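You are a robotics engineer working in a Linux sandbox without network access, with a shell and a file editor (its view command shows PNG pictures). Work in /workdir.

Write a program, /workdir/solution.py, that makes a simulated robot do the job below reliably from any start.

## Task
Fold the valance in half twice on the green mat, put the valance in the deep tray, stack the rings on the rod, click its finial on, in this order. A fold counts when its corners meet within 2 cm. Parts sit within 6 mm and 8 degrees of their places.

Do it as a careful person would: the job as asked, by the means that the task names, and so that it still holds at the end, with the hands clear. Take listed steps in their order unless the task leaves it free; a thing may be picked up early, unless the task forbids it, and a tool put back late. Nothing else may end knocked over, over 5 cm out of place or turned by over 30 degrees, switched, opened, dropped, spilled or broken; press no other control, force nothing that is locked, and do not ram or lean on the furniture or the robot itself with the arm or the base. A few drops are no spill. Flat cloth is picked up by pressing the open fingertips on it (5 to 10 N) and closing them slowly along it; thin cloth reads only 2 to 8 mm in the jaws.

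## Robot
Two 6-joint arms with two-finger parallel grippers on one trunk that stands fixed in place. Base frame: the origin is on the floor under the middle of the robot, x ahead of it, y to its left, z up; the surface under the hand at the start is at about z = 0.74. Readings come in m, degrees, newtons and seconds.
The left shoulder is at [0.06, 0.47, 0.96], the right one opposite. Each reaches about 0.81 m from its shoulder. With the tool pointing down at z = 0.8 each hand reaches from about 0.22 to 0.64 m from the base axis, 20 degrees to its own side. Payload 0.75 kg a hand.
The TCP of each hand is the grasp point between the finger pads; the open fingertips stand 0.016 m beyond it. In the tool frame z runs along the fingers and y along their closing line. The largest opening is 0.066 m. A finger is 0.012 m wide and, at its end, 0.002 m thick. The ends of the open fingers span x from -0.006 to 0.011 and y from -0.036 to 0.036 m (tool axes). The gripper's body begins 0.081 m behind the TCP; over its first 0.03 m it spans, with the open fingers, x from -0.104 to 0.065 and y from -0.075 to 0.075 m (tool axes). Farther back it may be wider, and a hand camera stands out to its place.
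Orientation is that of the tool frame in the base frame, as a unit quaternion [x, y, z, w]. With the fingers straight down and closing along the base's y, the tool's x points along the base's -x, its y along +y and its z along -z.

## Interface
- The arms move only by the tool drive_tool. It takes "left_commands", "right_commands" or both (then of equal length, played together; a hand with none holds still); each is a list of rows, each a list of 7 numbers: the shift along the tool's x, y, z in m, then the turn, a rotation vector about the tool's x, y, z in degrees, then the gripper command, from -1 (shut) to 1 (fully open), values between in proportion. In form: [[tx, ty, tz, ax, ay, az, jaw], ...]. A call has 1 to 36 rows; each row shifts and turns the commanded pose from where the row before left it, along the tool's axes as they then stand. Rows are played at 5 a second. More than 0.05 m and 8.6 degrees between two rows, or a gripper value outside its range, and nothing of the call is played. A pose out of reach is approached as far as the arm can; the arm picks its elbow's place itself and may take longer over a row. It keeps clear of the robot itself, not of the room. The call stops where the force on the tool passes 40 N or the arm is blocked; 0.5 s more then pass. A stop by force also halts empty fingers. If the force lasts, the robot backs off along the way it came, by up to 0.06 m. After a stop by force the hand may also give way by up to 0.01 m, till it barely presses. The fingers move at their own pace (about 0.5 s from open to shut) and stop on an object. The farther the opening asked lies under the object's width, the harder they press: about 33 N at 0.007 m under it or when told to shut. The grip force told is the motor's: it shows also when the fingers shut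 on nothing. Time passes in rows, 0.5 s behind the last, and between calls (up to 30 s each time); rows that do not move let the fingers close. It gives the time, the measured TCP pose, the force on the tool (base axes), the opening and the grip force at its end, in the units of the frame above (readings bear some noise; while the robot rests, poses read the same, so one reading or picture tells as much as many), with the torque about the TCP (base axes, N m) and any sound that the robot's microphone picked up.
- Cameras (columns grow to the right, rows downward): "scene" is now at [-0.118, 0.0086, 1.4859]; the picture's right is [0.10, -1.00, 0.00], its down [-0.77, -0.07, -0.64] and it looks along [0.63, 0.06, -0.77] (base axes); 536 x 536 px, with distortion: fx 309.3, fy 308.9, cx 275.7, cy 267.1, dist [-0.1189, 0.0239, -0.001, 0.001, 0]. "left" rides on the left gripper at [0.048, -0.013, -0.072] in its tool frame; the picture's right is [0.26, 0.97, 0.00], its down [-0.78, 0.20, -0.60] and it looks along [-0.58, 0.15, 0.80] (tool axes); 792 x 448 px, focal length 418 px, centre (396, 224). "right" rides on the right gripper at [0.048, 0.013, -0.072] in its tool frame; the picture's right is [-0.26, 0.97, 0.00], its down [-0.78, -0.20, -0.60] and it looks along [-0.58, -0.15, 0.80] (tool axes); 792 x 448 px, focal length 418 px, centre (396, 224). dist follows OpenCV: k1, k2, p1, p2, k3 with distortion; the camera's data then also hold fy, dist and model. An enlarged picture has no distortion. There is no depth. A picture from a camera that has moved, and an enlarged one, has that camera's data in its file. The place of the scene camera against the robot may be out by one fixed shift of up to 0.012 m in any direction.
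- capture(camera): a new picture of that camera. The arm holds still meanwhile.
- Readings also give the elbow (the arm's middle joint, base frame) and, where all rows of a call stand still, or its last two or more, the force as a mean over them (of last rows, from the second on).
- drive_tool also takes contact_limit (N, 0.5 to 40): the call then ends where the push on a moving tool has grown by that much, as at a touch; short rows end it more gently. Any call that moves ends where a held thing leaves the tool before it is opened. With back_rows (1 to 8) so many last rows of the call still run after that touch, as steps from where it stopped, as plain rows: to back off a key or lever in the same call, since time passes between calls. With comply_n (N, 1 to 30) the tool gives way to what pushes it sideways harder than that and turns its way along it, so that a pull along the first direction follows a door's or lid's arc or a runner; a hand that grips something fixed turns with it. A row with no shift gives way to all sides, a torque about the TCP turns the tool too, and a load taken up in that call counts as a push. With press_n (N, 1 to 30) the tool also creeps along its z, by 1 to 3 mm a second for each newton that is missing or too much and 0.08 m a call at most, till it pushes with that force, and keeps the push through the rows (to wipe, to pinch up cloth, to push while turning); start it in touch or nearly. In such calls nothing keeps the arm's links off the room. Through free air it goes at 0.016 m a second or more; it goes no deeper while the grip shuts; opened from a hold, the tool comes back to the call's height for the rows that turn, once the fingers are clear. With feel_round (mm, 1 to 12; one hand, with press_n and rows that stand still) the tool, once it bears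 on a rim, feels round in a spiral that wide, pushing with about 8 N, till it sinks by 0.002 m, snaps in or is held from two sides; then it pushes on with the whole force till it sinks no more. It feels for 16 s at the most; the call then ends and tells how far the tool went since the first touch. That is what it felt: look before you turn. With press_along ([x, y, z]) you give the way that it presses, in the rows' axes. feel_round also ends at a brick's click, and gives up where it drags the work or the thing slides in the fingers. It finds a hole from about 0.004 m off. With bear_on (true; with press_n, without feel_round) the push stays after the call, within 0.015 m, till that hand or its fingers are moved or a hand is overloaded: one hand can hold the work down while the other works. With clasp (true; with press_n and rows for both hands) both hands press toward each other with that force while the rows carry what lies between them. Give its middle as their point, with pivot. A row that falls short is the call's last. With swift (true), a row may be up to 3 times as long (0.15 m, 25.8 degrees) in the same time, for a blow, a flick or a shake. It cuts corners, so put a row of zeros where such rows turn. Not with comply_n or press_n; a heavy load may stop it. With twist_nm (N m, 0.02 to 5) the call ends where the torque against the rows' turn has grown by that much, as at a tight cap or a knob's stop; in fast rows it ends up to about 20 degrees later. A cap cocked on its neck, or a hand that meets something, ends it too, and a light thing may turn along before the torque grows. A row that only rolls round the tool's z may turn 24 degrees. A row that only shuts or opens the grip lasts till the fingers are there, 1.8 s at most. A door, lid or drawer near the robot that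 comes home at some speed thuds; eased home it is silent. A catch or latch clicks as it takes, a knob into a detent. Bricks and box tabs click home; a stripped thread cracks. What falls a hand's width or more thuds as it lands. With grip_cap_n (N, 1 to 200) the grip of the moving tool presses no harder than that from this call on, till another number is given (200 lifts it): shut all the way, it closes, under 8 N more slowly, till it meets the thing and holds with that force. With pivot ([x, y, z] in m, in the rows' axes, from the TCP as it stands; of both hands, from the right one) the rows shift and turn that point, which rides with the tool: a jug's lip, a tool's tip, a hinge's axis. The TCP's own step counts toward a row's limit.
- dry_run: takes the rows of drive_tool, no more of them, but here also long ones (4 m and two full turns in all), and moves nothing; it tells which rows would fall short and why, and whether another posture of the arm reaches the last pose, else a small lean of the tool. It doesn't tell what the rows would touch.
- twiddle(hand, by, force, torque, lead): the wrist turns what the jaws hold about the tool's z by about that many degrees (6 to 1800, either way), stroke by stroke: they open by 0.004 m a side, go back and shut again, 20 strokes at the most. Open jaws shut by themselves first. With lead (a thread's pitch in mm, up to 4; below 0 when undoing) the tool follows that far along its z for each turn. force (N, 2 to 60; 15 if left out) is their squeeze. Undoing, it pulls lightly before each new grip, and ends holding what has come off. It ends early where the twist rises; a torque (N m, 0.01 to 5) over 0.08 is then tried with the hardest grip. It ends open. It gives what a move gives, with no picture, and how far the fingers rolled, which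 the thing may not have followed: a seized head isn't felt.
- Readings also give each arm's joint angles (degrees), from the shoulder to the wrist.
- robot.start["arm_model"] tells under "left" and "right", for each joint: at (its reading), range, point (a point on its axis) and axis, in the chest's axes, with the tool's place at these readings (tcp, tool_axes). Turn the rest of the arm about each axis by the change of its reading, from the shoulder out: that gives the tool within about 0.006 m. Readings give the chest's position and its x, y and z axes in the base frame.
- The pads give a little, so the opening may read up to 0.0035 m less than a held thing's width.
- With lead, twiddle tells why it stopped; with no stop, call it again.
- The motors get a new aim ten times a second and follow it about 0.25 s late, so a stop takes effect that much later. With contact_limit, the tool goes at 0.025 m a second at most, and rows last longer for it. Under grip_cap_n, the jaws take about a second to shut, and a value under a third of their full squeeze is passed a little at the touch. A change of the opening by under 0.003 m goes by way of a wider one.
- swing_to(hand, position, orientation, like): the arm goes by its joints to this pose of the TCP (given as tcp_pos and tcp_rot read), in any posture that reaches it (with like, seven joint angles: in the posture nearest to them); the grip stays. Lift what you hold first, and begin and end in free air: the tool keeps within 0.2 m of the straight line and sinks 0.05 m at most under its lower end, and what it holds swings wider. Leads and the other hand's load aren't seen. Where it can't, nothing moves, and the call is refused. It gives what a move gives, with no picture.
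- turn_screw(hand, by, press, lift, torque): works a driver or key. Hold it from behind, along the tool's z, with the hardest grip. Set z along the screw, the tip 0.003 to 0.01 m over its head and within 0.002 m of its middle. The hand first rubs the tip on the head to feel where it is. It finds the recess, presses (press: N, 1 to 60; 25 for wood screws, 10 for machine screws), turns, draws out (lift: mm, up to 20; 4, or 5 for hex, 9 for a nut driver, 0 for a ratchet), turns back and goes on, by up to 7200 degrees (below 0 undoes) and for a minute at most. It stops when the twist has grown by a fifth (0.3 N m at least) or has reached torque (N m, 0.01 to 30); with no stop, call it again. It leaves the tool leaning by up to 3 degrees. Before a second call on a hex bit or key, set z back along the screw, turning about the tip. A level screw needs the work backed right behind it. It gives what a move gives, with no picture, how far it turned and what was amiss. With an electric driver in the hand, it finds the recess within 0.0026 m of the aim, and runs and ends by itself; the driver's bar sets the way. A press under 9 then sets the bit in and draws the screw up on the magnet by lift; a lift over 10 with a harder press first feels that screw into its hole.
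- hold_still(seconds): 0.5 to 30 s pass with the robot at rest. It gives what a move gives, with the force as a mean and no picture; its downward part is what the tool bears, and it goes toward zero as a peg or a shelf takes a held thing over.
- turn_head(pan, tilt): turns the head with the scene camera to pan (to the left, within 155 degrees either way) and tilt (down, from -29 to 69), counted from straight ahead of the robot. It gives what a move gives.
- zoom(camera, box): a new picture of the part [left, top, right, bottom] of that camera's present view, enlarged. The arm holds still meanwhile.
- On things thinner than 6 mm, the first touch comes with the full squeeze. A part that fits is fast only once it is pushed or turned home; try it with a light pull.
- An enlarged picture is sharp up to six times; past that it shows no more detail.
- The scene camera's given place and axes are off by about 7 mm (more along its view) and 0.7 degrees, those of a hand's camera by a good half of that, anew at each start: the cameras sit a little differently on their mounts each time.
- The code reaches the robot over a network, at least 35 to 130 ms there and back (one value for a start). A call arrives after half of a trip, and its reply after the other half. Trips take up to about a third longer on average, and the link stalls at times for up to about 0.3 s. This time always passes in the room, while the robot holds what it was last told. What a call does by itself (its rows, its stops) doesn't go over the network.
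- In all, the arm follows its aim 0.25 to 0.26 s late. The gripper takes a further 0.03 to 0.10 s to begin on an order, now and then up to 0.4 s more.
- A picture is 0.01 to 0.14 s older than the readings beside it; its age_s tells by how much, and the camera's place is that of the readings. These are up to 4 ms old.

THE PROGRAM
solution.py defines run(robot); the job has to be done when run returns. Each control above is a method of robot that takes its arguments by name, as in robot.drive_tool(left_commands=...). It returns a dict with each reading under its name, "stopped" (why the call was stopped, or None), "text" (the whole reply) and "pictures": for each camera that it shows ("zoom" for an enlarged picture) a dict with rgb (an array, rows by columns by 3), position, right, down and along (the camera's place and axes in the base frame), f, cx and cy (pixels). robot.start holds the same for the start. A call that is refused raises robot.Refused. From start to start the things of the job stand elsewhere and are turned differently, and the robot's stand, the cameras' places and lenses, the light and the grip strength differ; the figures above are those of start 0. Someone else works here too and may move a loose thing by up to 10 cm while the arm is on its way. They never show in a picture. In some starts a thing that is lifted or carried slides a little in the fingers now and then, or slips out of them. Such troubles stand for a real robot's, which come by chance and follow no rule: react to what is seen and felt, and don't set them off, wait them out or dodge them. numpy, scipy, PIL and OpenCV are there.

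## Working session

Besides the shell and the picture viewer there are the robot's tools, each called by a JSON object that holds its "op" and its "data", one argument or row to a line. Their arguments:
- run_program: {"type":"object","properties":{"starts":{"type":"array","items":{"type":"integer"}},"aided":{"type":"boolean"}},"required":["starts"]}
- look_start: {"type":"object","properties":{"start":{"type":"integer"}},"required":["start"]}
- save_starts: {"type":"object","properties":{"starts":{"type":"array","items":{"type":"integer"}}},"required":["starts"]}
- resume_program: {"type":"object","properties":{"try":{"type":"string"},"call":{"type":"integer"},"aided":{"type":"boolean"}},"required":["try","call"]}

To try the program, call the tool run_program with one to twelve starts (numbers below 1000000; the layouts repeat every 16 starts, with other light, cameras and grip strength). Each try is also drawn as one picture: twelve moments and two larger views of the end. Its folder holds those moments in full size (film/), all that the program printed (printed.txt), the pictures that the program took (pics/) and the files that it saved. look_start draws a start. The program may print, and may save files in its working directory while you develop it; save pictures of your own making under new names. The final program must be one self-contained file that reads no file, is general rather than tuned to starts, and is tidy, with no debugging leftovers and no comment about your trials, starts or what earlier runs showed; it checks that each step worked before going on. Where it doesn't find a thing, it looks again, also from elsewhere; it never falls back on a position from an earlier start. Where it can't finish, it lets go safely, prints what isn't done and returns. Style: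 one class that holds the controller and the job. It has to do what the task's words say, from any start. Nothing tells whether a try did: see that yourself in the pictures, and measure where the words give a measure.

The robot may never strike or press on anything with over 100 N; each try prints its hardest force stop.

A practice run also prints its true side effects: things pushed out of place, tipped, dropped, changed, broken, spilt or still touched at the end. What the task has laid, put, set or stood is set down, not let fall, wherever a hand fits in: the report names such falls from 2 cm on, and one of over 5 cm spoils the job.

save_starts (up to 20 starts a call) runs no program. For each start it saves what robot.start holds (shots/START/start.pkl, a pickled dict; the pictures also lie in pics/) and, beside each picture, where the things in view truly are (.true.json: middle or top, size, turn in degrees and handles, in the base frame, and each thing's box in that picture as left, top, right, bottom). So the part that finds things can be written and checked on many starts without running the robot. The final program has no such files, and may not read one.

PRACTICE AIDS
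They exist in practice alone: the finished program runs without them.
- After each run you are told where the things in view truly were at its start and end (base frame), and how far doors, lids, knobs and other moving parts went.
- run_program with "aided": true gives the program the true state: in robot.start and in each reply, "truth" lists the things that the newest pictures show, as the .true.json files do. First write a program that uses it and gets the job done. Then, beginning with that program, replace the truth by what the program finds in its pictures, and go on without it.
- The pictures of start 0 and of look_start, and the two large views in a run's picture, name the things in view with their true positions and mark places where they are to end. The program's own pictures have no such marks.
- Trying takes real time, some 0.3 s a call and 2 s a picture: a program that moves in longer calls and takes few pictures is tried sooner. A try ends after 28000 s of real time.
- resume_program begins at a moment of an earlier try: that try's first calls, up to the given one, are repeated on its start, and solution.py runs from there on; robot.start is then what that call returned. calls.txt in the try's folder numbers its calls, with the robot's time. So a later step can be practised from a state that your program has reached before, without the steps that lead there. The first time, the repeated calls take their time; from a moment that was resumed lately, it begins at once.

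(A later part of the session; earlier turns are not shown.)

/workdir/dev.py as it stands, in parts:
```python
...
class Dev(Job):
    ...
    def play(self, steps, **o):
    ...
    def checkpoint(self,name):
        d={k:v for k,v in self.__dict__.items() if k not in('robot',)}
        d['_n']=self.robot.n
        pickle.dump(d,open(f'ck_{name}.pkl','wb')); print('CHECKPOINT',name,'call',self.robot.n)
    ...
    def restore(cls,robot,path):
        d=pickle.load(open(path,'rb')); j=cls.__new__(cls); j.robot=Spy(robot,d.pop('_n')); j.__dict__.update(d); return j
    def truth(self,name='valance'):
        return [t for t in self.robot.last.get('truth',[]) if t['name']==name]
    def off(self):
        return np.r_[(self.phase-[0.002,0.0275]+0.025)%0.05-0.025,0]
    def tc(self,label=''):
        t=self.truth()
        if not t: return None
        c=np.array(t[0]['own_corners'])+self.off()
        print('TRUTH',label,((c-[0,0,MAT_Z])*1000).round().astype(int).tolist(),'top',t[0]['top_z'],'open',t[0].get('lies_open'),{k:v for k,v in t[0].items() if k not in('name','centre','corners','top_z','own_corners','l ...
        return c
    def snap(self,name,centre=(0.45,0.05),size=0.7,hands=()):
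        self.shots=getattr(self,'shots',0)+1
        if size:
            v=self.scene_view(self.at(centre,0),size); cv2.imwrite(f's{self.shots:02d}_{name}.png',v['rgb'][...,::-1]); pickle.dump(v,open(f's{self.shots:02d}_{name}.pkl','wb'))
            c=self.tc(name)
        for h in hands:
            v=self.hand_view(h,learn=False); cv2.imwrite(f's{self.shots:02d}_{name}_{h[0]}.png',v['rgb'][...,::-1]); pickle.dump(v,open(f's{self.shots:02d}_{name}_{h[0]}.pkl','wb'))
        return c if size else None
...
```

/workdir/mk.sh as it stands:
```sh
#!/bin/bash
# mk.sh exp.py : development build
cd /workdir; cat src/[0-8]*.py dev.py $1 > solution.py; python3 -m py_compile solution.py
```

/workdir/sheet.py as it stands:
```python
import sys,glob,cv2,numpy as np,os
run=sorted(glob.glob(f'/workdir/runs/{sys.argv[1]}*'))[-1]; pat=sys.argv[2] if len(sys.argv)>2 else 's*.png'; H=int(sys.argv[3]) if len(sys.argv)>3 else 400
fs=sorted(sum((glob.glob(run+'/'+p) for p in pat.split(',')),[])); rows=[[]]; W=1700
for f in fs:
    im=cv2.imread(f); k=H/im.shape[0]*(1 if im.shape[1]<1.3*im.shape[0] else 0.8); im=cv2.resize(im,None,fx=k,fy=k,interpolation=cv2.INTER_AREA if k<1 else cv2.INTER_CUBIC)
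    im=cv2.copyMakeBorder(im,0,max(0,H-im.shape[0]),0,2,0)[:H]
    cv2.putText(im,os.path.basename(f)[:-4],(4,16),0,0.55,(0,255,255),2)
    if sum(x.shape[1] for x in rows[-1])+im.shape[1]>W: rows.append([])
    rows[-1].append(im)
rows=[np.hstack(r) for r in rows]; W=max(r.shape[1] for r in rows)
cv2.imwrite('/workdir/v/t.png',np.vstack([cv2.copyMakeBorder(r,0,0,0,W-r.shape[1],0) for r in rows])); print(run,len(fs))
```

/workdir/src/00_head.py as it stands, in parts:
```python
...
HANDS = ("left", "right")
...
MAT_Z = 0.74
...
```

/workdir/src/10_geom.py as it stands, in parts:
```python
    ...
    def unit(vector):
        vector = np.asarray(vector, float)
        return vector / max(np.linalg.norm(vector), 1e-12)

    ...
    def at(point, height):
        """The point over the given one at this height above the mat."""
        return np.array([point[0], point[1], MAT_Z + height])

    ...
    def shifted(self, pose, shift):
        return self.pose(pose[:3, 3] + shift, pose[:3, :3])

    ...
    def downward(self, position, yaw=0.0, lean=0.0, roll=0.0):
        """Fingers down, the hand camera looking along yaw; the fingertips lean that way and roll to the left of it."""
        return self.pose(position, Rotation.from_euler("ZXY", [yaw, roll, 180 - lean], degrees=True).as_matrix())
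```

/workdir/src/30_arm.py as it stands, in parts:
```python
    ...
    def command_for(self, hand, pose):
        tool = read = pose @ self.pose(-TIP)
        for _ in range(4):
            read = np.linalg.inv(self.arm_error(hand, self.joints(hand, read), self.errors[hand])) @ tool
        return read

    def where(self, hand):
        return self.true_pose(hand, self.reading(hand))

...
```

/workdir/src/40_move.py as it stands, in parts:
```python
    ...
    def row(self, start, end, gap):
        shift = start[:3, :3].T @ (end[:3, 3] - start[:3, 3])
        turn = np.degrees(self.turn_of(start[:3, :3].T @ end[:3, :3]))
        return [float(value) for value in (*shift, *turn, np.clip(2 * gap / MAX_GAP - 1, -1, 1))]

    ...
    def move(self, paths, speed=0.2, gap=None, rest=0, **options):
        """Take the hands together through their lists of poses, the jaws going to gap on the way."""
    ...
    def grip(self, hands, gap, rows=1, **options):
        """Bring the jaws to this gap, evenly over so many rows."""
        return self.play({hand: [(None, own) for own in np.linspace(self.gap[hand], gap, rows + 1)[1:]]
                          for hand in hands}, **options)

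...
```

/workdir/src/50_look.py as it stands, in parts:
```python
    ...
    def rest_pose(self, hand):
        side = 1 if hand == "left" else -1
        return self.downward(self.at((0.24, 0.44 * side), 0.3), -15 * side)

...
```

{"op": "run_program", "data": {
  "starts": [0],
  "aided": true
}}

```text
start 0: the program ran to its end; ended at 34 s after 34 calls; force stops 0; side effects: cafe curtain is still touched; picture: runs/007_start0/film.png
truly, at the start (base frame, m): valance middle [0.434, 0.061, 0.746], its own corners [[0.379, 0.039, 0.742], [0.331, -0.185, 0.745], [0.425, 0.087, 0.754], [0.553, 0.305, 0.742]], 60% lying open; green mat top [0.612, 0.069, 0.74], turned -90.0 degrees; order tray top [0.427, -0.34, 0.745], turned -102.0 degrees; curtain ring rod middle [0.562, 0.37, 0.785], turned -88.0 degrees; curtain ring middle [0.291, 0.534, 0.745], turned 118.0 degrees; curtain ring middle [0.272, 0.398, 0.75], turned 27.0 degrees; curtain ring middle [0.337, 0.41, 0.75], turned -87.0 degrees; curtain ring middle [0.424, 0.552, 0.745], turned 167.0 degrees; curtain ring middle [0.554, 0.462, 0.745], turned -69.0 degrees; ball finial middle [0.478, 0.454, 0.755], turned -60.0 degrees; curtain ring tray middle [0.337, 0.375, 0.744], turned -87.0 degrees; deep tray middle [0.427, -0.34, 0.755], turned -102.0 degrees
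truly, at the end (base frame, m): valance middle [0.432, 0.063, 0.75], its own corners [[0.377, 0.036, 0.742], [0.333, -0.185, 0.744], [0.445, 0.086, 0.825], [0.553, 0.305, 0.742]], 58% lying open; green mat top [0.612, 0.069, 0.74], turned -90.0 degrees; order tray top [0.427, -0.34, 0.745], turned -102.0 degrees; curtain ring rod middle [0.562, 0.37, 0.785], turned -88.0 degrees; curtain ring middle [0.291, 0.534, 0.745], turned 118.0 degrees; curtain ring middle [0.272, 0.398, 0.75], turned 27.0 degrees; curtain ring middle [0.337, 0.41, 0.75], turned -87.0 degrees; curtain ring middle [0.424, 0.552, 0.745], turned 167.0 degrees; ball finial middle [0.478, 0.454, 0.755], turned -60.0 degrees; deep tray middle [0.427, -0.34, 0.755], turned -102.0 degrees; curtain ring tray middle [0.337, 0.375, 0.744], turned -87.0 degrees; bobbin case middle [0.35, -0.57, 0.747], turned -90.0 degrees; bobbin cover middle [0.445, -0.575, 0.758], turned -90.0 degrees; thread guide post middle [0.51, -0.57, 0.766], turned -90.0 degrees
] F [0.1, -0.3, -1.2] gap 65.9 0.0  
left 5 True [ 1.3 -0.2  0.  -4.3 -0.   2.8] [-1.7 -0.4 -0.5] [-0.3  0.2] [-0.2 -0.1] [-1.1 -0.8 -3.6] [ 0.   0.4 -0.3]
right 5 True [ 0.8  0.5 -0.1 -2.4 -0.6 -1.6] [-5.6 -4.1 -1. ] [-0.2 -0.4] [0.5 0.7] [-1.7  0.7  2.5] [0.6 0.1 0.2]
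phase [300.2 173.6] scene [-2.6  3.5 -8.1] [ 0.1 -0.1  0.1]
TRUTH start [[377, 35, 2], [329, -189, 5], [423, 83, 14], [551, 301, 2]] top 0.766 open 0.6 
CHECKPOINT cal call 21
#22 t=20 (3s) l n=12 at [439.2  69.2 101.2] err [-2.   1.1  1.2] [-0.1  0.1  0. ] F [-2.5, 2.0, -0.4] gap 23.8 0.1  
#22 t=20 (3s) r n=12 at [ 341.4 -166.7   99.7] err [-1.7  0.3 -0.3] [0.2 0.  0.1] F [-1.5, -2.5, -0.3] gap 24.3 0.2  
#23 t=21 (1s) l n=2 at [440.7  70.4  27.4] err [-0.5  2.4 -2.6] [ 0.1  0.  -0.1] F [-0.8, -0.4, 1.3] gap 23.8 0.2  
#23 t=21 (1s) r n=2 at [ 342.3 -166.1   29.9] err [-0.9  0.8 -0.1] [-0.1  0.1 -0. ] F [-0.4, 0.2, 0.5] gap 24.3 0.1  
#24 t=22 (1s) l n=1 at [440.3  71.2  27.3] err [-0.9  3.2 -2.7] [0.5 0.3 0.2] F [-2.4, 3.0, 0.3] gap 23.8 0.0 {'insist': True} 
#24 t=22 (1s) r n=1 at [ 342.9 -166.    29.3] err [-0.3  0.9 -0.7] [ 0.  -0.   0.2] F [0.2, 0.0, -0.9] gap 24.3 0.1 {'insist': True} 
#25 t=22 (2s) l n=1 at [442.2  67.   28.3] err [ 1.  -1.1 -1.7] [-0.5  0.   0.3] F [0.1, 0.3, -0.4] gap 23.8 0.1 {'insist': True} 
#25 t=22 (2s) r n=1 at [ 342.2 -168.5   29.2] err [-1.  -1.5 -0.8] [-0.3  0.4 -0.2] F [1.0, 1.3, 0.0] gap 24.3 0.0 {'insist': True} 
#26 t=23 (1s) l n=1 at [440.9  67.4  29.4] err [-0.2 -0.7 -0.6] [ 0.1 -0.1 -0.2] F [0.7, -1.1, -1.3] gap 23.8 0.0 {'insist': True} 
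#26 t=23 (1s) r n=1 at [ 343.2 -168.1   28.8] err [ 0.  -1.1 -1.2] [ 0.  -0.  -0.4] F [1.7, 1.6, -0.9] gap 24.3 0.0 {'insist': True} 
#27 t=24 (4s) l n=4 at [439.2  69.1   1.1] err [-2.   1.1 -0.9] [ 0.1  0.2 -0.3] F [-2.2, 3.1, 2.7] gap 23.8 0.1  
#27 t=24 (4s) r n=4 at [ 343.4 -165.7    0.5] err [0.2 1.3 2.5] [ 0.  -0.1  0.5] F [-2.5, -2.2, 7.0] gap 24.3 0.1  
#30 t=32 (32s) l n=6 at [440.7  68.5   1.1] err [-0.5  0.5 -0.9] [-0.2  0.1 -0.2] F [-0.4, 0.1, 6.7] gap 8.1 18.0  
#30 t=32 (32s) r n=6 at [ 344.2 -163.6    0.3] err [1.1 3.3 2.3] [ 0.4 -0.5  0.6] F [-1.2, -2.4, 8.2] gap 0.0 25.8  
#31 t=33 (9s) l n=5 at [442.6  66.2  77.8] err [ 1.4 -1.9 -2.2] [ 0.2  0.  -0. ] F [0.3, -0.8, -0.7] gap 1.9 33.0  
#31 t=33 (9s) r n=5 at [ 342.9 -167.5   78.7] err [-0.2 -0.5 -1.3] [-0.1 -0.1 -0.2] F [-0.5, 1.4, -1.0] gap 0.0 25.8  
TRUTH lift [[376, 32, 2], [331, -189, 4], [443, 82, 85], [551, 301, 2]] top 0.827 open 0.58
```

```bash
cd /workdir && python3 sheet.py 007 's0[23]*.png' 400
```

```text
/workdir/runs/007_start0 5
```

View /workdir/v/t.png

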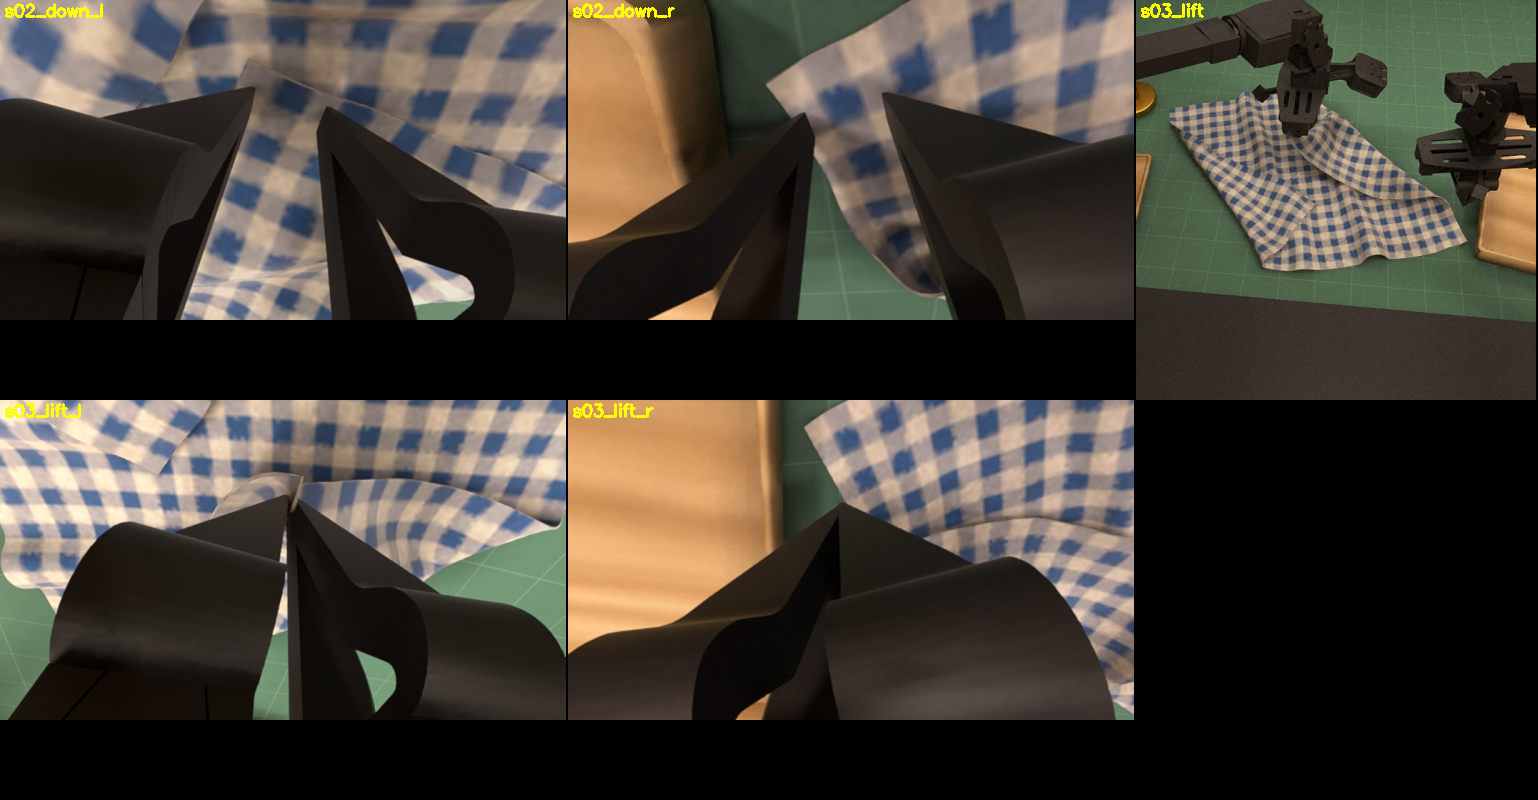

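```bash
cd /workdir && cat >> dev.py <<'E'
    def pair(self,x,h,w,lean=20,tilt=0,y=0.0,turn=0):
        d=np.array([-np.sin(np.radians(turn)),np.cos(np.radians(turn))])
        return {hd:self.downward(self.at(np.array([x,y])+s*w/2*d,h),turn-90*s,lean,tilt*s) for hd,s in zip(HANDS,(1,-1))}
    def tour(self,*pp,**o):
        return self.move({h:[p[h] for p in pp] for h in pp[0]},**o)
E
cat > e5.py <<'E'
def run(robot):
    j=Dev.restore(robot,'/workdir/runs/007_start0/ck_cal.pkl')
    C,B=np.array([0.423,0.083]),np.array([0.329,-0.189])
    PL=lambda h:j.downward(j.at(C+[0.018,-0.015],h),-90,0)
    PR=lambda h:j.downward(j.at(B+[0.012,0.030],h),10,0)
    j.verbose=False
    j.move({'left':[PL(0.1),PL(0.03)],'right':[PR(0.1),PR(0.03)]},gap=0.036)
    j.verbose=True
    j.move({'left':PL(0.003),'right':PR(-0.002)},speed=0.05)
    j.snap('down',(0.4,0),0,HANDS)
    if not j.grip(HANDS,0.0,6): j.grip(HANDS,0.0,2)
    j.move({'left':PL(0.08),'right':PR(0.08)},speed=0.1)
    j.snap('lift',(0.4,0),0.6,HANDS)
    if min(j.state[h+'_finger_gap'] for h in HANDS)<0.0005: return
    j.tour(j.pair(0.40,0.25,0.28,10,0,0.03,-30))
    j.snap('mid',(0.45,0.05),0.9)
    j.tour(j.pair(0.35,0.5,0.30,20,30,0.03))
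    j.snap('hang',(0.6,0.05),1.2,HANDS)
    j.checkpoint('hang')
E
./mk.sh e5.py
```

```text
(no output)
```

{"op": "resume_program", "data": {
  "try": "007_start0",
  "call": 21,
  "aided": true
}}

```text
start 0: the program ran to its end; ended at 31 s after 15 calls; force stops 0; side effects: cafe curtain is still touched; picture: runs/008_start0/film.png
truly, at the start (base frame, m): valance middle [0.434, 0.061, 0.746], its own corners [[0.379, 0.039, 0.742], [0.331, -0.185, 0.745], [0.425, 0.087, 0.754], [0.553, 0.305, 0.742]], 60% lying open; green mat top [0.612, 0.069, 0.74], turned -90.0 degrees; order tray top [0.427, -0.34, 0.745], turned -102.0 degrees; curtain ring rod middle [0.562, 0.37, 0.785], turned -88.0 degrees; curtain ring middle [0.291, 0.534, 0.745], turned 118.0 degrees; curtain ring middle [0.272, 0.398, 0.75], turned 27.0 degrees; curtain ring middle [0.337, 0.41, 0.75], turned -87.0 degrees; curtain ring middle [0.424, 0.552, 0.745], turned 167.0 degrees; curtain ring middle [0.554, 0.462, 0.745], turned -69.0 degrees; ball finial middle [0.478, 0.454, 0.755], turned -60.0 degrees; curtain ring tray middle [0.337, 0.375, 0.744], turned -87.0 degrees; deep tray middle [0.427, -0.34, 0.755], turned -102.0 degrees
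truly, at the end (base frame, m): valance middle [0.355, 0.03, 1.037], its own corners [[0.373, -0.144, 0.801], [0.372, -0.124, 1.234], [0.35, 0.201, 1.242], [0.332, 0.195, 0.806]], 9% lying open; order tray top [0.427, -0.34, 0.745], turned -102.0 degrees; curtain ring rod middle [0.562, 0.37, 0.785], turned -88.0 degrees; curtain ring middle [0.291, 0.534, 0.745], turned 118.0 degrees; curtain ring middle [0.272, 0.398, 0.75], turned 27.0 degrees; curtain ring middle [0.337, 0.41, 0.75], turned -87.0 degrees; curtain ring middle [0.424, 0.552, 0.745], turned 167.0 degrees; curtain ring middle [0.554, 0.462, 0.745], turned -69.0 degrees; ball finial middle [0.478, 0.454, 0.755], turned -60.0 degrees
#23 t=21 (2s) l n=4 at [440.8  69.    1.6] err [-0.2  1.  -1.4] [ 0.3  0.2 -0.1] F [-0.9, 1.0, 1.1] gap 35.9 0.0  
#23 t=21 (2s) r n=4 at [ 341.3 -158.2    0.4] err [0.3 0.8 2.4] [-0.2 -0.   0.2] F [-3.0, -2.1, 10.3] gap 35.9 0.1  
#26 t=25 (9s) l n=6 at [441.7  69.1   1. ] err [ 0.7  1.1 -2. ] [ 0.3 -0.2  0.2] F [0.3, -0.3, 3.7] gap 8.1 24.9  
#26 t=25 (9s) r n=6 at [ 342.  -155.3    0.5] err [1.  3.7 2.5] [ 0.3 -0.3 -0. ] F [-1.1, -1.3, 7.3] gap 2.2 33.4  
#27 t=26 (5s) l n=5 at [441.5  67.2  78.2] err [ 0.5 -0.8 -1.8] [ 0.   0.2 -0.4] F [0.1, -0.4, -0.9] gap 7.8 24.7  
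#27 t=26 (5s) r n=5 at [ 341.5 -158.3   79.6] err [ 0.5  0.7 -0.4] [-0.2 -0.1  0. ] F [-0.3, -0.1, -1.4] gap 2.2 32.7  
TRUTH lift [[375, 25, 2], [329, -174, 70], [446, 81, 84], [551, 301, 2]] top 0.831 open 0.58 
#31 t=29 (8s) l n=7 at [471.4 150.8 240.9] err [ 1.4 -0.5 -9.1] [0.4 0.6 0.1] F [-0.5, 0.4, -1.3] gap 2.7 7.7  
#31 t=29 (8s) r n=7 at [330.3 -90.  253.7] err [0.3 1.3 3.7] [ 0.5 -0.2 -0.1] F [0.8, 0.3, -1.2] gap 1.9 32.6  
TRUTH mid [[374, -13, 60], [336, -107, 241], [480, 167, 244], [500, 272, 2]] top 0.999 open 0.34 
#33 t=31 (8s) l n=7 at [348.  178.5 501. ] err [-2.  -1.5  1. ] [-0.1  0.2 -0.2] F [-0.6, 0.2, -2.7] gap 2.7 7.6  
#33 t=31 (8s) r n=7 at [ 349.5 -118.6  499.9] err [-0.5  1.4 -0.1] [-0.  -0.  -0.2] F [-1.0, -1.3, -2.8] gap 1.9 32.5  
TRUTH hang [[423, -109, 67], [369, -128, 494], [348, 197, 502], [335, 199, 65]] top 1.253 open 0.11 
CHECKPOINT hang call 36
```

```bash
cd /workdir && python3 sheet.py 008 's*.png' 400
```

```text
/workdir/runs/008_start0 9
```

View /workdir/v/t.png

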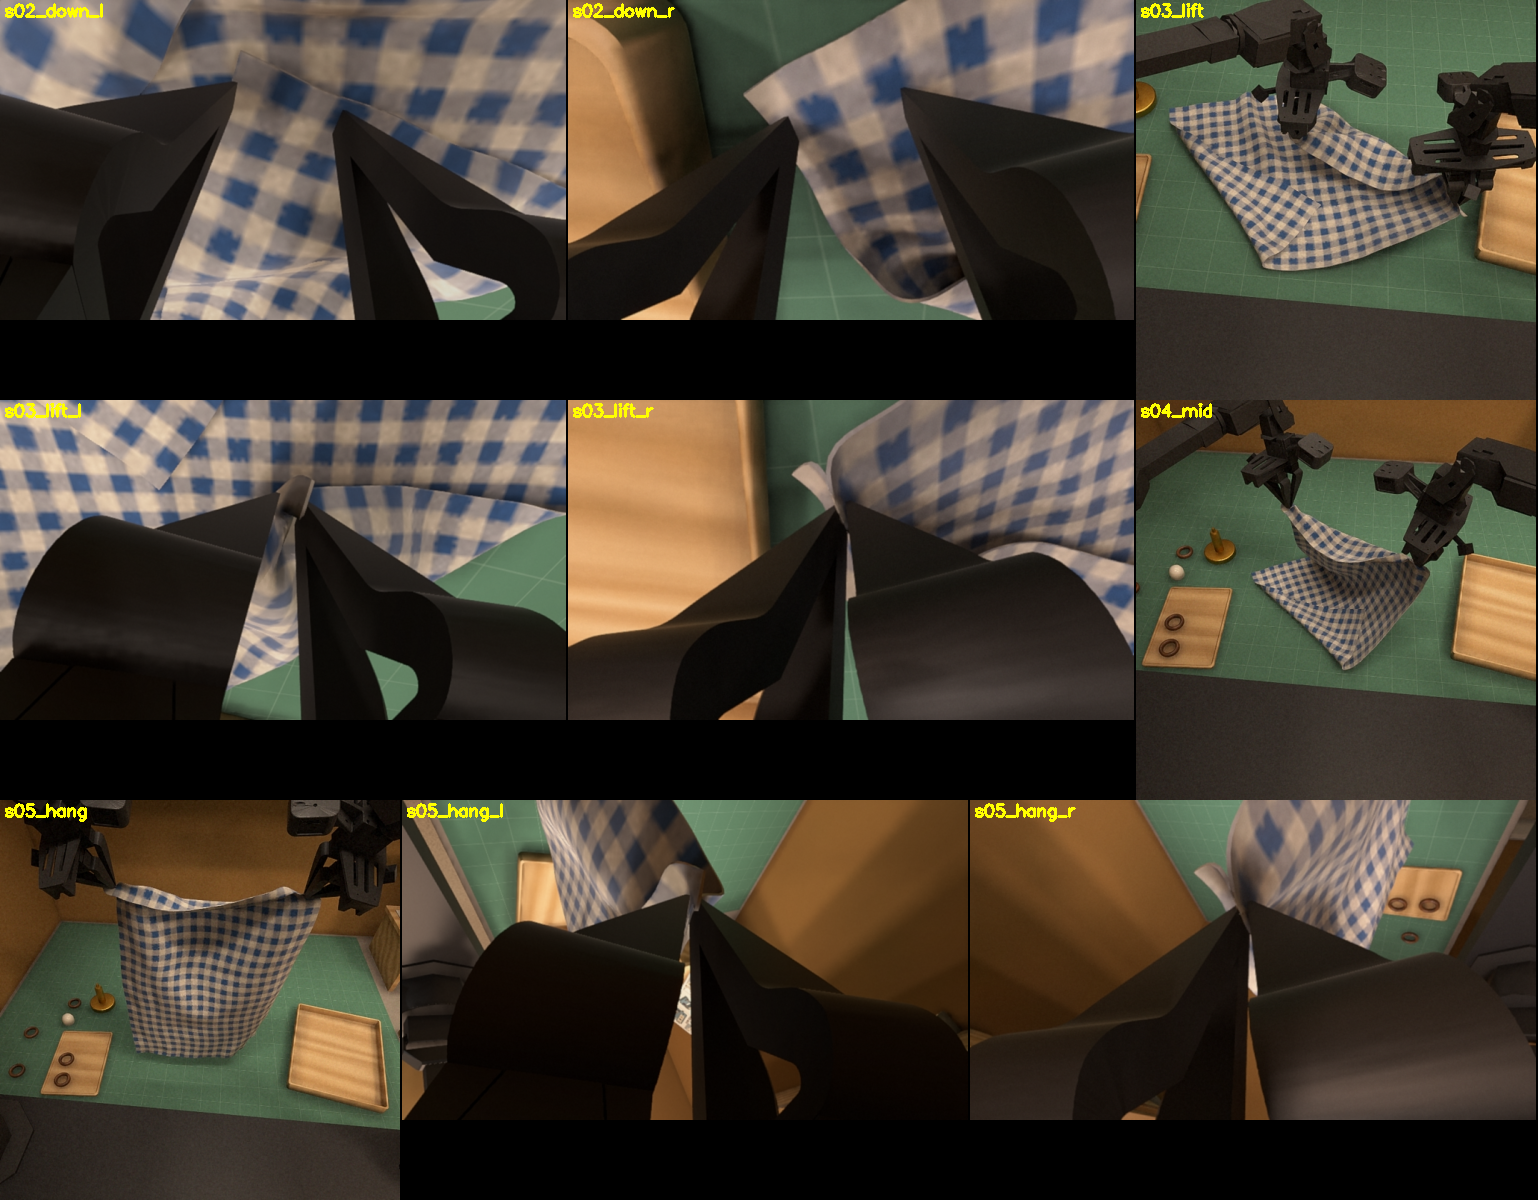

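```bash
cd /workdir && cat > e6.py <<'E'
def run(robot):
    j=Dev.restore(robot,'/workdir/runs/008_start0/ck_hang.pkl')
    j.tour(j.pair(0.22,0.47,0.315,20,10,0.03),j.pair(0.29,0.41,0.315,20,10,0.03),j.pair(0.51,0.215,0.315,20,10,0.03),speed=0.12)
    c=j.snap('laid',(0.42,0.03),0.7,HANDS)
    j.checkpoint('laid')
    T={'left':c[3][:2]+[0.022,-0.014],'right':c[0][:2]+[0.022,0.014]}
    S={h:j.goal[h][:3,3] for h in HANDS}
    path={h:[] for h in HANDS}
    for h,s in zip(HANDS,(1,-1)):
        for a in np.radians([20,40,60,75,86]):
            p=S[h][:2]+(T[h]-S[h][:2])*np.sin(a)**1.15
            path[h].append(j.downward(j.at(p,0.215*np.cos(a)**1.15+0.008),-90*s,20,s*(10+25*np.sin(a))))
    j.move(path,speed=0.12)
    j.snap('over',(0.38,0.03),0.6,HANDS)
    j.checkpoint('over')
    j.move({h:j.downward(j.at(T[h],0.008),-90*s,20,s*35) for h,s in zip(HANDS,(1,-1))})
    j.tc('down')
    j.grip(HANDS,0.03,3)
    j.snap('open',(0.38,0.03),0,HANDS); j.tc('open')
    j.move({h:j.shifted(j.goal[h],[-0.02,0,0.06]) for h in HANDS},speed=0.1)
    j.snap('up',(0.38,0.03),0.6,HANDS)
    j.verbose=False
    j.move({h:j.rest_pose(h) for h in HANDS})
    j.snap('done',(0.38,0.03),0.5)
    j.checkpoint('fold1')
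E
./mk.sh e6.py
```

```text
(no output)
```

{"op": "resume_program", "data": {
  "try": "008_start0",
  "call": 36,
  "aided": true
}}

```text
start 0: the program ran to its end; ended at 49 s after 18 calls; force stops 0; side effects: none; picture: runs/009_start0/film.png
truly, at the start (base frame, m): valance middle [0.434, 0.061, 0.746], its own corners [[0.379, 0.039, 0.742], [0.331, -0.185, 0.745], [0.425, 0.087, 0.754], [0.553, 0.305, 0.742]], 60% lying open; green mat top [0.612, 0.069, 0.74], turned -90.0 degrees; order tray top [0.427, -0.34, 0.745], turned -102.0 degrees; curtain ring rod middle [0.562, 0.37, 0.785], turned -88.0 degrees; curtain ring middle [0.291, 0.534, 0.745], turned 118.0 degrees; curtain ring middle [0.272, 0.398, 0.75], turned 27.0 degrees; curtain ring middle [0.337, 0.41, 0.75], turned -87.0 degrees; curtain ring middle [0.424, 0.552, 0.745], turned 167.0 degrees; curtain ring middle [0.554, 0.462, 0.745], turned -69.0 degrees; ball finial middle [0.478, 0.454, 0.755], turned -60.0 degrees; curtain ring tray middle [0.337, 0.375, 0.744], turned -87.0 degrees; deep tray middle [0.427, -0.34, 0.755], turned -102.0 degrees
truly, at the end (base frame, m): valance middle [0.336, 0.028, 0.744], its own corners [[0.226, -0.143, 0.741], [0.297, -0.114, 0.743], [0.324, 0.19, 0.772], [0.243, 0.204, 0.742]], 45% lying open; green mat top [0.612, 0.069, 0.74], turned -90.0 degrees; order tray top [0.427, -0.34, 0.745], turned -102.0 degrees; curtain ring rod middle [0.562, 0.37, 0.785], turned -88.0 degrees; curtain ring middle [0.291, 0.534, 0.745], turned 118.0 degrees; curtain ring middle [0.272, 0.398, 0.75], turned 27.0 degrees; curtain ring middle [0.337, 0.41, 0.75], turned -87.0 degrees; curtain ring middle [0.424, 0.552,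 0.745], turned 167.0 degrees; curtain ring middle [0.554, 0.462, 0.745], turned -69.0 degrees; ball finial middle [0.478, 0.454, 0.755], turned -60.0 degrees; curtain ring tray middle [0.337, 0.375, 0.744], turned -87.0 degrees; hem guide middle [0.275, -0.614, 0.748], turned -90.0 degrees; bobbin case middle [0.35, -0.57, 0.747], turned -90.0 degrees; deep tray middle [0.427, -0.34, 0.755], turned -102.0 degrees; wound bobbin middle [0.35, -0.64, 0.746], turned -90.0 degrees; bobbin cover middle [0.445, -0.575, 0.758], turned -90.0 degrees
#37 t=37 (20s) l n=23 at [510.6 185.2 218.4] err [ 0.6 -2.3  3.4] [-0.1 -0.3 -0. ] F [-1.2, 0.0, -1.0] gap 2.7 7.5  
#37 t=37 (20s) r n=23 at [ 509.5 -125.5  216.9] err [-0.5  2.   1.9] [ 0.1 -0.2  0.5] F [-2.4, -0.9, 0.3] gap 1.9 33.3  
TRUTH laid [[224, -147, 1], [526, -135, 205], [510, 202, 219], [241, 200, 2]] top 0.971 open 0.61 
CHECKPOINT laid call 40
#41 t=41 (13s) l n=17 at [280.9 183.   70.7] err [0. 0. 0.] [0. 0. 0.] F [1.4, -1.1, 2.1] gap 2.7 7.3  
#41 t=41 (13s) r n=17 at [ 261.  -131.1   66.4] err [0. 0. 0.] [0. 0. 0.] F [-0.3, 1.2, 0.3] gap 1.9 32.9  
    TEXT ["left hand out of reach, approached as far as the arm can: row 15 (row 15: the arm would meet the robot's body; short by 0.021 m and 1.0 degrees)", "right hand out of reach, approached as far as the arm can: row 15 (row 15: the arm would meet the robot's body; short by 0.015 m and 1.0 degrees)"]
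TRUTH over [[224, -147, 1], [282, -142, 61], [283, 199, 71], [241, 200, 2]] top 0.822 open 0.45 
CHECKPOINT over call 44
#45 t=42 (3s) l n=2 at [281.1 183.5  70.6] err [0. 0. 0.] [0. 0. 0.] F [0.2, -1.9, -0.1] gap 2.7 7.3  
#45 t=42 (3s) r n=2 at [ 260.9 -131.2   66.3] err [0. 0. 0.] [0. 0. 0.] F [1.0, 1.6, 0.2] gap 1.9 33.2  
    TEXT ["left hand out of reach, approached as far as the arm can: row 1 (row 1: the arm would meet the robot's body; short by 0.034 m and 1.0 degrees)", "right hand out of reach, approached as far as the arm can: row 1 (row 1: the arm would meet the robot's body; short by 0.03 m and 1.0 degrees)"]
TRUTH down [[224, -147, 1], [282, -142, 61], [283, 199, 71], [241, 200, 2]] top 0.822 open 0.45 
#46 t=43 (7s) l n=3 at [281.4 185.7  69.4] err [ 0.3  2.2 -1.2] [ 0.5 -0.2  0.4] F [0.3, -0.5, 1.1] gap 30.2 0.1  
#46 t=43 (7s) r n=3 at [ 261.1 -133.2   65.4] err [ 0.2 -2.  -0.9] [-0.1  0.2 -0.5] F [-0.2, 0.4, 2.7] gap 30.0 0.1  
TRUTH open [[224, -147, 1], [295, -118, 3], [322, 186, 32], [241, 200, 2]] top 0.772 open 0.45 
#49 t=45 (2s) l n=4 at [263.3 183.3 132.7] err [ 2.3 -0.2  2.1] [-0.3 -0.3  0. ] F [-0.1, 0.8, -1.9] gap 30.2 0.1  
#49 t=45 (2s) r n=4 at [ 239.5 -131.3  129.9] err [-1.4 -0.1  3.6] [ 0.2 -0.4  0. ] F [0.3, -0.7, -1.5] gap 30.0 0.0  
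TRUTH up [[224, -147, 1], [295, -118, 3], [322, 186, 32], [241, 200, 2]] top 0.772 open 0.45 
TRUTH done [[224, -147, 1], [295, -118, 3], [322, 186, 32], [241, 200, 2]] top 0.772 open 0.45 
CHECKPOINT fold1 call 54
```

```bash
cd /workdir && python3 sheet.py 009 's*.png' 400
```

```text
/workdir/runs/009_start0 12
```

View /workdir/v/t.png

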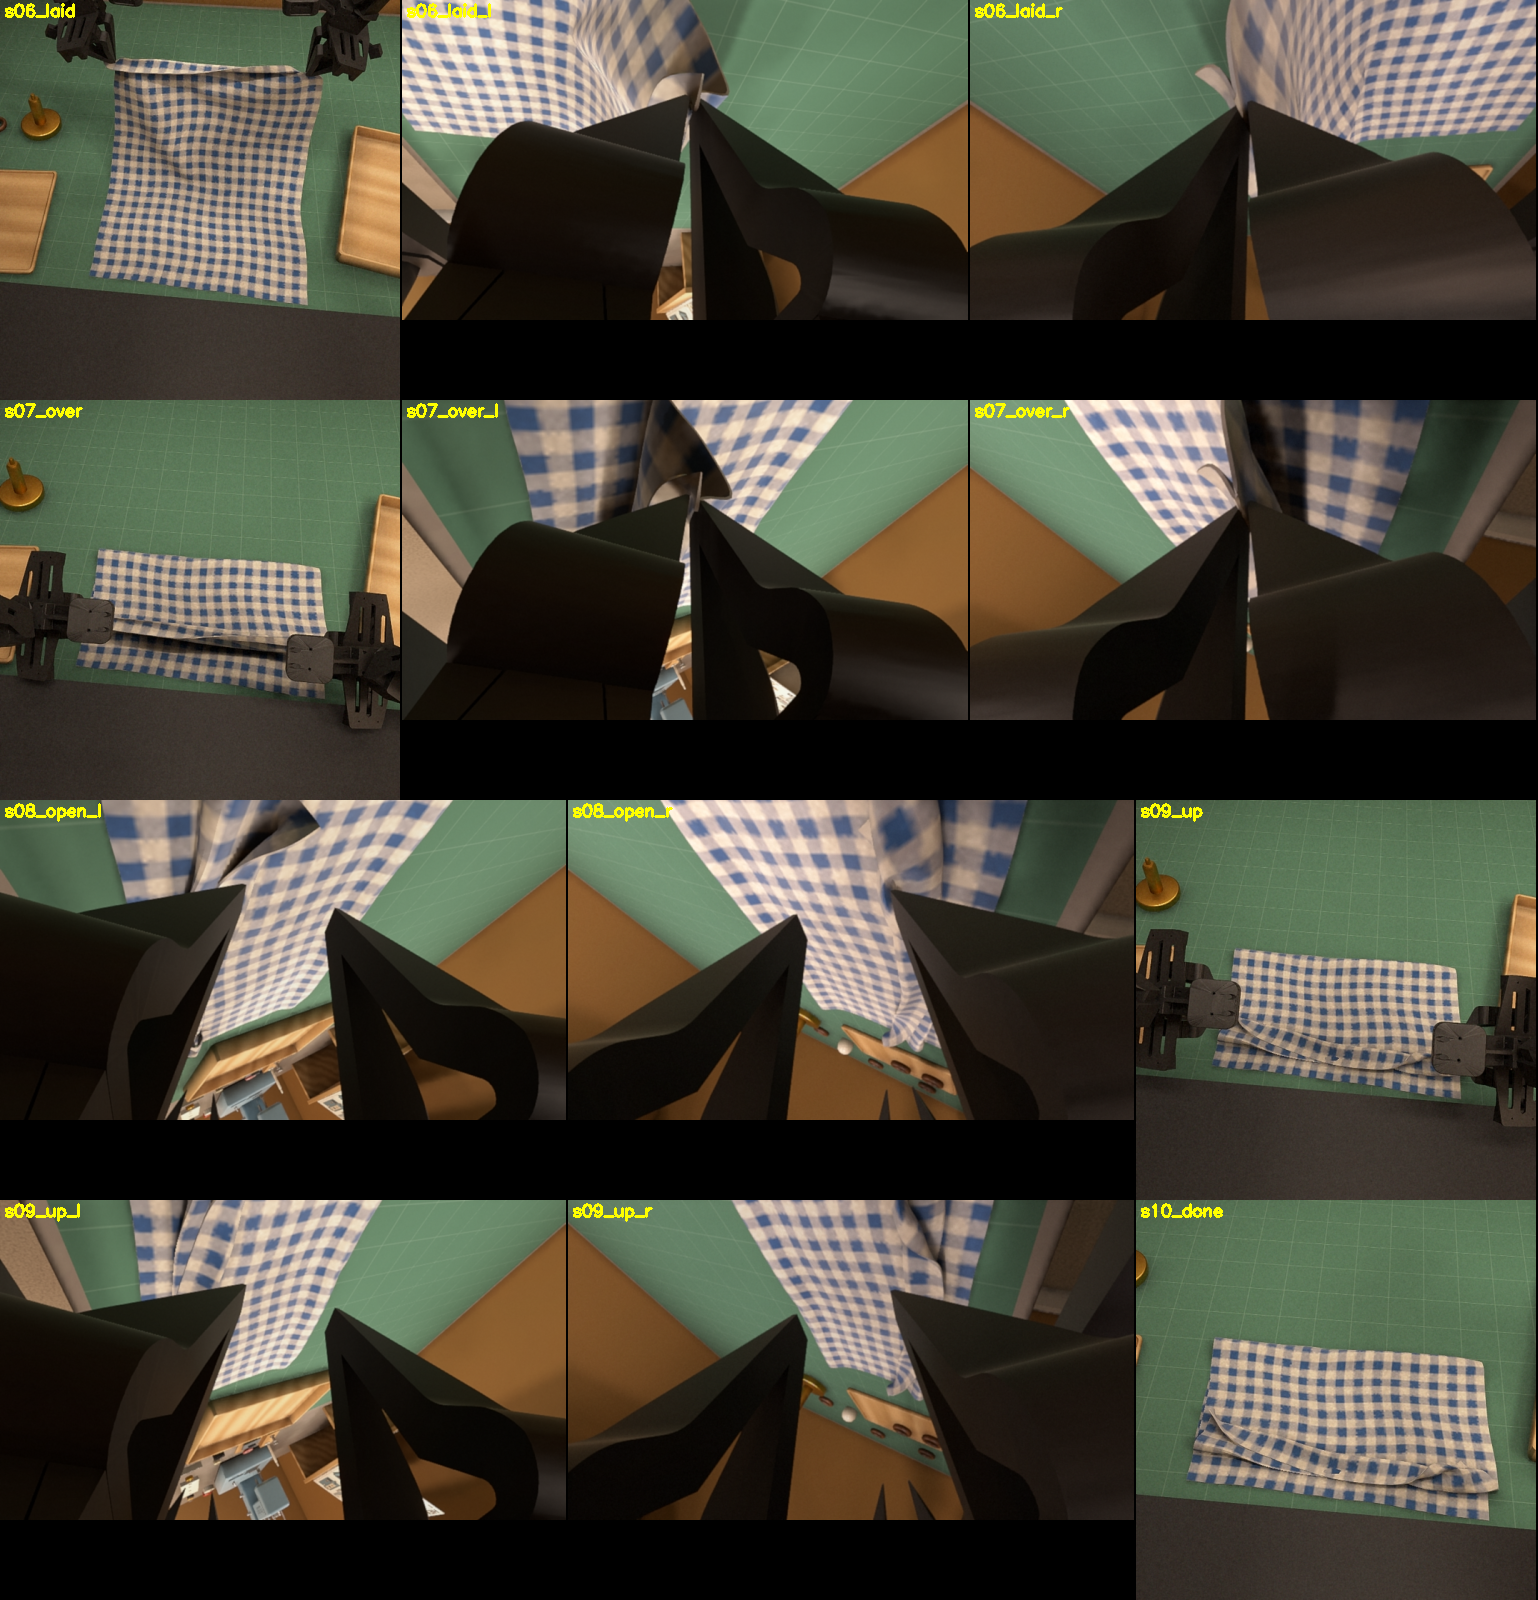

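```bash
cd /workdir && cat > e7.py <<'E'
def run(robot):
    j=Dev.restore(robot,'/workdir/runs/009_start0/ck_laid.pkl')
    j.verbose=False
    j.tour(j.pair(0.57,0.2,0.315,20,20,0.03),j.pair(0.64,0.09,0.315,25,28,0.03),j.pair(0.64,0.03,0.315,25,28,0.03),speed=0.12)
    j.grip(HANDS,0.04,2)
    j.tour(j.pair(0.6,0.12,0.315,25,28,0.03),{h:j.rest_pose(h) for h in HANDS})
    j.snap('flat',(0.45,0.03),0.7)
    j.checkpoint('flat')
    h='left'
    for yaw,lean,tilt in ((0,0,0),(0,20,0),(0,35,0),(-90,0,0),(-90,20,0),(-90,20,20),(-90,20,35),(-45,0,0),(-45,25,0),(-135,0,0),(-135,25,0),(-170,0,0)):
        out=[]
        for y in (0.2,0.0):
            P=[j.command[h]]+[j.command_for(h,j.downward(j.at((x,y),0.002),yaw,lean,tilt)) for x in np.arange(0.36,0.19,-0.02)]
            t=robot.dry_run(left_commands=[j.row(a,b,0.03) for a,b in zip(P,P[1:])])['text']
            import re
            m=re.search(r'row (\d+)',t)
            out.append((round(0.36-0.02*(int(m.group(1))-1),2),t[m.start():m.start()+70]) if m else 'ok')
        print(yaw,lean,tilt,out)
    print(t)
E
./mk.sh e7.py
```

```text
(no output)
```

{"op": "resume_program", "data": {
  "try": "009_start0",
  "call": 40,
  "aided": true
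}}

```text
start 0: the program ran to its end; ended at 47 s after 28 calls; force stops 0; side effects: none; picture: runs/010_start0/film.png
truly, at the start (base frame, m): valance middle [0.434, 0.061, 0.746], its own corners [[0.379, 0.039, 0.742], [0.331, -0.185, 0.745], [0.425, 0.087, 0.754], [0.553, 0.305, 0.742]], 60% lying open; green mat top [0.612, 0.069, 0.74], turned -90.0 degrees; order tray top [0.427, -0.34, 0.745], turned -102.0 degrees; curtain ring rod middle [0.562, 0.37, 0.785], turned -88.0 degrees; curtain ring middle [0.291, 0.534, 0.745], turned 118.0 degrees; curtain ring middle [0.272, 0.398, 0.75], turned 27.0 degrees; curtain ring middle [0.337, 0.41, 0.75], turned -87.0 degrees; curtain ring middle [0.424, 0.552, 0.745], turned 167.0 degrees; curtain ring middle [0.554, 0.462, 0.745], turned -69.0 degrees; ball finial middle [0.478, 0.454, 0.755], turned -60.0 degrees; curtain ring tray middle [0.337, 0.375, 0.744], turned -87.0 degrees; deep tray middle [0.427, -0.34, 0.755], turned -102.0 degrees
truly, at the end (base frame, m): valance middle [0.471, 0.029, 0.742], its own corners [[0.228, -0.143, 0.741], [0.691, -0.114, 0.741], [0.646, 0.204, 0.748], [0.243, 0.203, 0.742]], 91% lying open; green mat top [0.612, 0.069, 0.74], turned -90.0 degrees; order tray top [0.427, -0.34, 0.745], turned -102.0 degrees; curtain ring rod middle [0.562, 0.37, 0.785], turned -88.0 degrees; curtain ring middle [0.291, 0.534, 0.745], turned 118.0 degrees; curtain ring middle [0.272, 0.398, 0.75], turned 27.0 degrees; curtain ring middle [0.337, 0.41, 0.75], turned -87.0 degrees; curtain ring middle [0.424, 0.552, 0.745], turned 167.0 degrees; curtain ring middle [0.554, 0.462, 0.745], turned -69.0 degrees; ball finial middle [0.478, 0.454, 0.755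], turned -60.0 degrees; curtain ring tray middle [0.337, 0.375, 0.744], turned -87.0 degrees; bobbin case middle [0.35, -0.57, 0.747], turned -90.0 degrees; hem guide middle [0.275, -0.614, 0.748], turned -90.0 degrees; deep tray middle [0.427, -0.34, 0.755], turned -102.0 degrees; wound bobbin middle [0.35, -0.64, 0.746], turned -90.0 degrees; bobbin cover middle [0.445, -0.575, 0.758], turned -90.0 degrees
TRUTH flat [[226, -147, 1], [689, -118, 1], [644, 200, 8], [241, 199, 2]] top 0.766 open 0.91 
CHECKPOINT flat call 44
0 0 0 [(0.22, "row 8, 9 (row 8: the arm would meet the robot's body; short by 0.018 m"), (0.22, "row 8, 9 (row 8: the arm would meet the robot's body; short by 0.021 m")]
0 20 0 [(0.26, "row 6, 7, 8, 9 (row 6: the arm would meet the robot's body; short by 0"), (0.26, "row 6, 7, 8, 9 (row 6: the arm would meet the robot's body; short by 0")]
0 35 0 [(0.28, "row 5, 6, 7, 8, 9 (row 5: the arm would meet the robot's body; short b"), (0.28, "row 5, 6, 7, 8, 9 (row 5: the arm would meet the robot's body; short b")]
-90 0 0 [(0.24, "row 7, 8, 9 (row 7: the arm would meet the robot's body; short by 0.01"), (0.24, "row 7, 8, 9 (row 7: the arm would meet the robot's body; short by 0.01")]
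-90 20 0 [(0.24, "row 7, 8, 9 (row 7: the arm would meet the robot's body; short by 0.01"), (0.24, "row 7, 8, 9 (row 7: the arm would meet the robot's body; short by 0.02")]
-90 20 20 [(0.36, "row 1, 2, 3, 4, 5, 6, 7, 8, 9 (row 1: the arm can't take that pose fro"), (0.28, "row 5, 6, 7, 8, 9 (row 5: the arm would meet the robot's body; short b")]
-90 20 35 [(0.3, "row 4, 5, 6, 7, 8, 9 (row 4: the arm would meet the robot's body; shor"), (0.3, "row 4, 5, 6, 7, 8, 9 (row 4: the arm would meet the robot's body; shor")]
-45 0 0 [(0.22, "row 8, 9 (row 8: the arm would meet the robot's body; short by 0.022 m"), (0.22, "row 8, 9 (row 8: the arm would meet the robot's body; short by 0.023 m")]
-45 25 0 [(0.26, "row 6, 7, 8, 9 (row 6: the arm would meet the robot's body; short by 0"), (0.26, "row 6, 7, 8, 9 (row 6: the arm would meet the robot's body; short by 0")]
-135 0 0 [(0.22, "row 8, 9 (row 8: the arm would meet the robot's body; short by 0.023 m"), (0.24, "row 7, 8, 9 (row 7: the arm would meet the robot's body; short by 0.00")]
-135 25 0 [(0.2, "row 9 (row 9: the arm would meet the robot's body; short by 0.02 m and"), (0.2, "row 9 (row 9: the arm would meet the robot's body; short by 0.021 m an")]
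-170 0 0 [(0.2, "row 9 (row 9: the arm would meet the robot's body; short by 0.013 m an"), (0.2, "row 9 (row 9: the arm would meet the robot's body; short by 0.016 m an")]
left hand would fall short: row 9 (row 9: the arm would meet the robot's body; short by 0.016 m and 0.0 degrees; no clear posture reaches the last pose from here; it does with the tool turned by [-24.0, 18.0, -1.0] degrees about the base axes)
```

```bash
cd /workdir && cat >> dev.py <<'E'
    def ptest(self,name,V,lift=0.1,back=0.03,hrel=0.006,pics=True):
        # V[hand]=(a,b,phi,opening,depth)
        c=self.tc('before'); P={}; K={'left':3,'right':0}
        u=self.unit(c[3][:2]-c[0][:2]); f=np.array([u[1],-u[0]]); y0=np.degrees(np.arctan2(f[1],f[0]))
        for h,(a,b,phi,g,d) in V.items():
            s=1 if h=='left' else -1
            P[h]=(c[K[h]][:2]+a*f-s*b*u,y0+s*(phi if phi<70 else phi-180))
        at=lambda z,x=0:{h:self.downward(self.at(p+x*f,z[h] if isinstance(z,dict) else z),yaw) for h,(p,yaw) in P.items()}
        v=self.verbose; self.verbose=False
        self.tour(at(0.06)); self.play({h:[(at(0.02)[h],V[h][3])]*2 for h in V})
        self.move(at({h:-V[h][4] for h in V}),speed=0.05)
        def rel(l):
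            c=np.array(self.truth()[0]['own_corners'])+self.off()
            for h in V:
                w=self.where(h)[:3,3]; d=c[K[h]]-w; s=1 if h=='left' else -1
                print(f"{name} {h[0]} {l:6s} corner-tip",np.array([d[:2]@f,-s*d[:2]@u,d[2]])*1000,'tip h',round((w[2]-MAT_Z)*1000,1),'Fz',self.state[h+'_contact_force'][2],f"gap {self.state[h+'_finger_gap']*1000:.1f}",self.state[h+'_grasp_force'])
        self.robot.capture(camera='scene'); rel('down')
        if not self.grip(list(V),0.0,6): self.grip(list(V),0.0,2)
        self.move(at(lift,back),speed=0.1)
        self.snap(name,(0.4,0),0,V); self.robot.capture(camera='scene'); rel('lifted')
        self.tour(at(0.04,0.005),at(hrel),speed=0.1)
        self.grip(list(V),0.03,3); w={h:self.where(h)[:3,3] for h in V}
        self.move(at(0.12),speed=0.15)
        self.robot.capture(camera='scene'); c=np.array(self.truth()[0]['own_corners'])+self.off()
        for h in V:
            d=c[K[h]]-w[h]; s=1 if h=='left' else -1; print(f"{name} {h[0]} landed corner-tip",np.array([d[:2]@f,-s*d[:2]@u,c[K[h]][2]-MAT_Z])*1000)
        self.verbose=v
E
cat > e8.py <<'E'
def run(robot):
    j=Dev.restore(robot,'/workdir/runs/008_start0/ck_hang.pkl')
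    j.verbose=False
    j.tour(j.pair(0.27,0.47,0.315,20,10,0.03),j.pair(0.35,0.41,0.315,20,10,0.03),j.pair(0.57,0.215,0.315,20,20,0.03),j.pair(0.63,0.14,0.315,25,28,0.03),j.pair(0.64,0.03,0.315,25,28,0.03),speed=0.15)
    j.grip(HANDS,0.04,2)
    j.tour(j.pair(0.6,0.12,0.315,25,28,0.03),{h:j.downward(j.at((0.28,0.03+0.25*s),0.15)) for h,s in zip(HANDS,(1,-1))})
    j.snap('flat',(0.45,0.03),0.7)
    j.checkpoint('flat')
    j.ptest('t1',{'left':(0.010,0.023,0,0.036,0.002),'right':(0.02,0.02,45,0.036,0.002)})
    j.ptest('t2',{'left':(0.010,0.012,0,0.036,0.002),'right':(0.019,0.012,90,0.030,0.002)})
    j.ptest('t3',{'left':(0.010,0.016,0,0.026,0.002),'right':(0.009,0.009,45,0.036,0.002)})
E
./mk.sh e8.py
```

```text
(no output)
```

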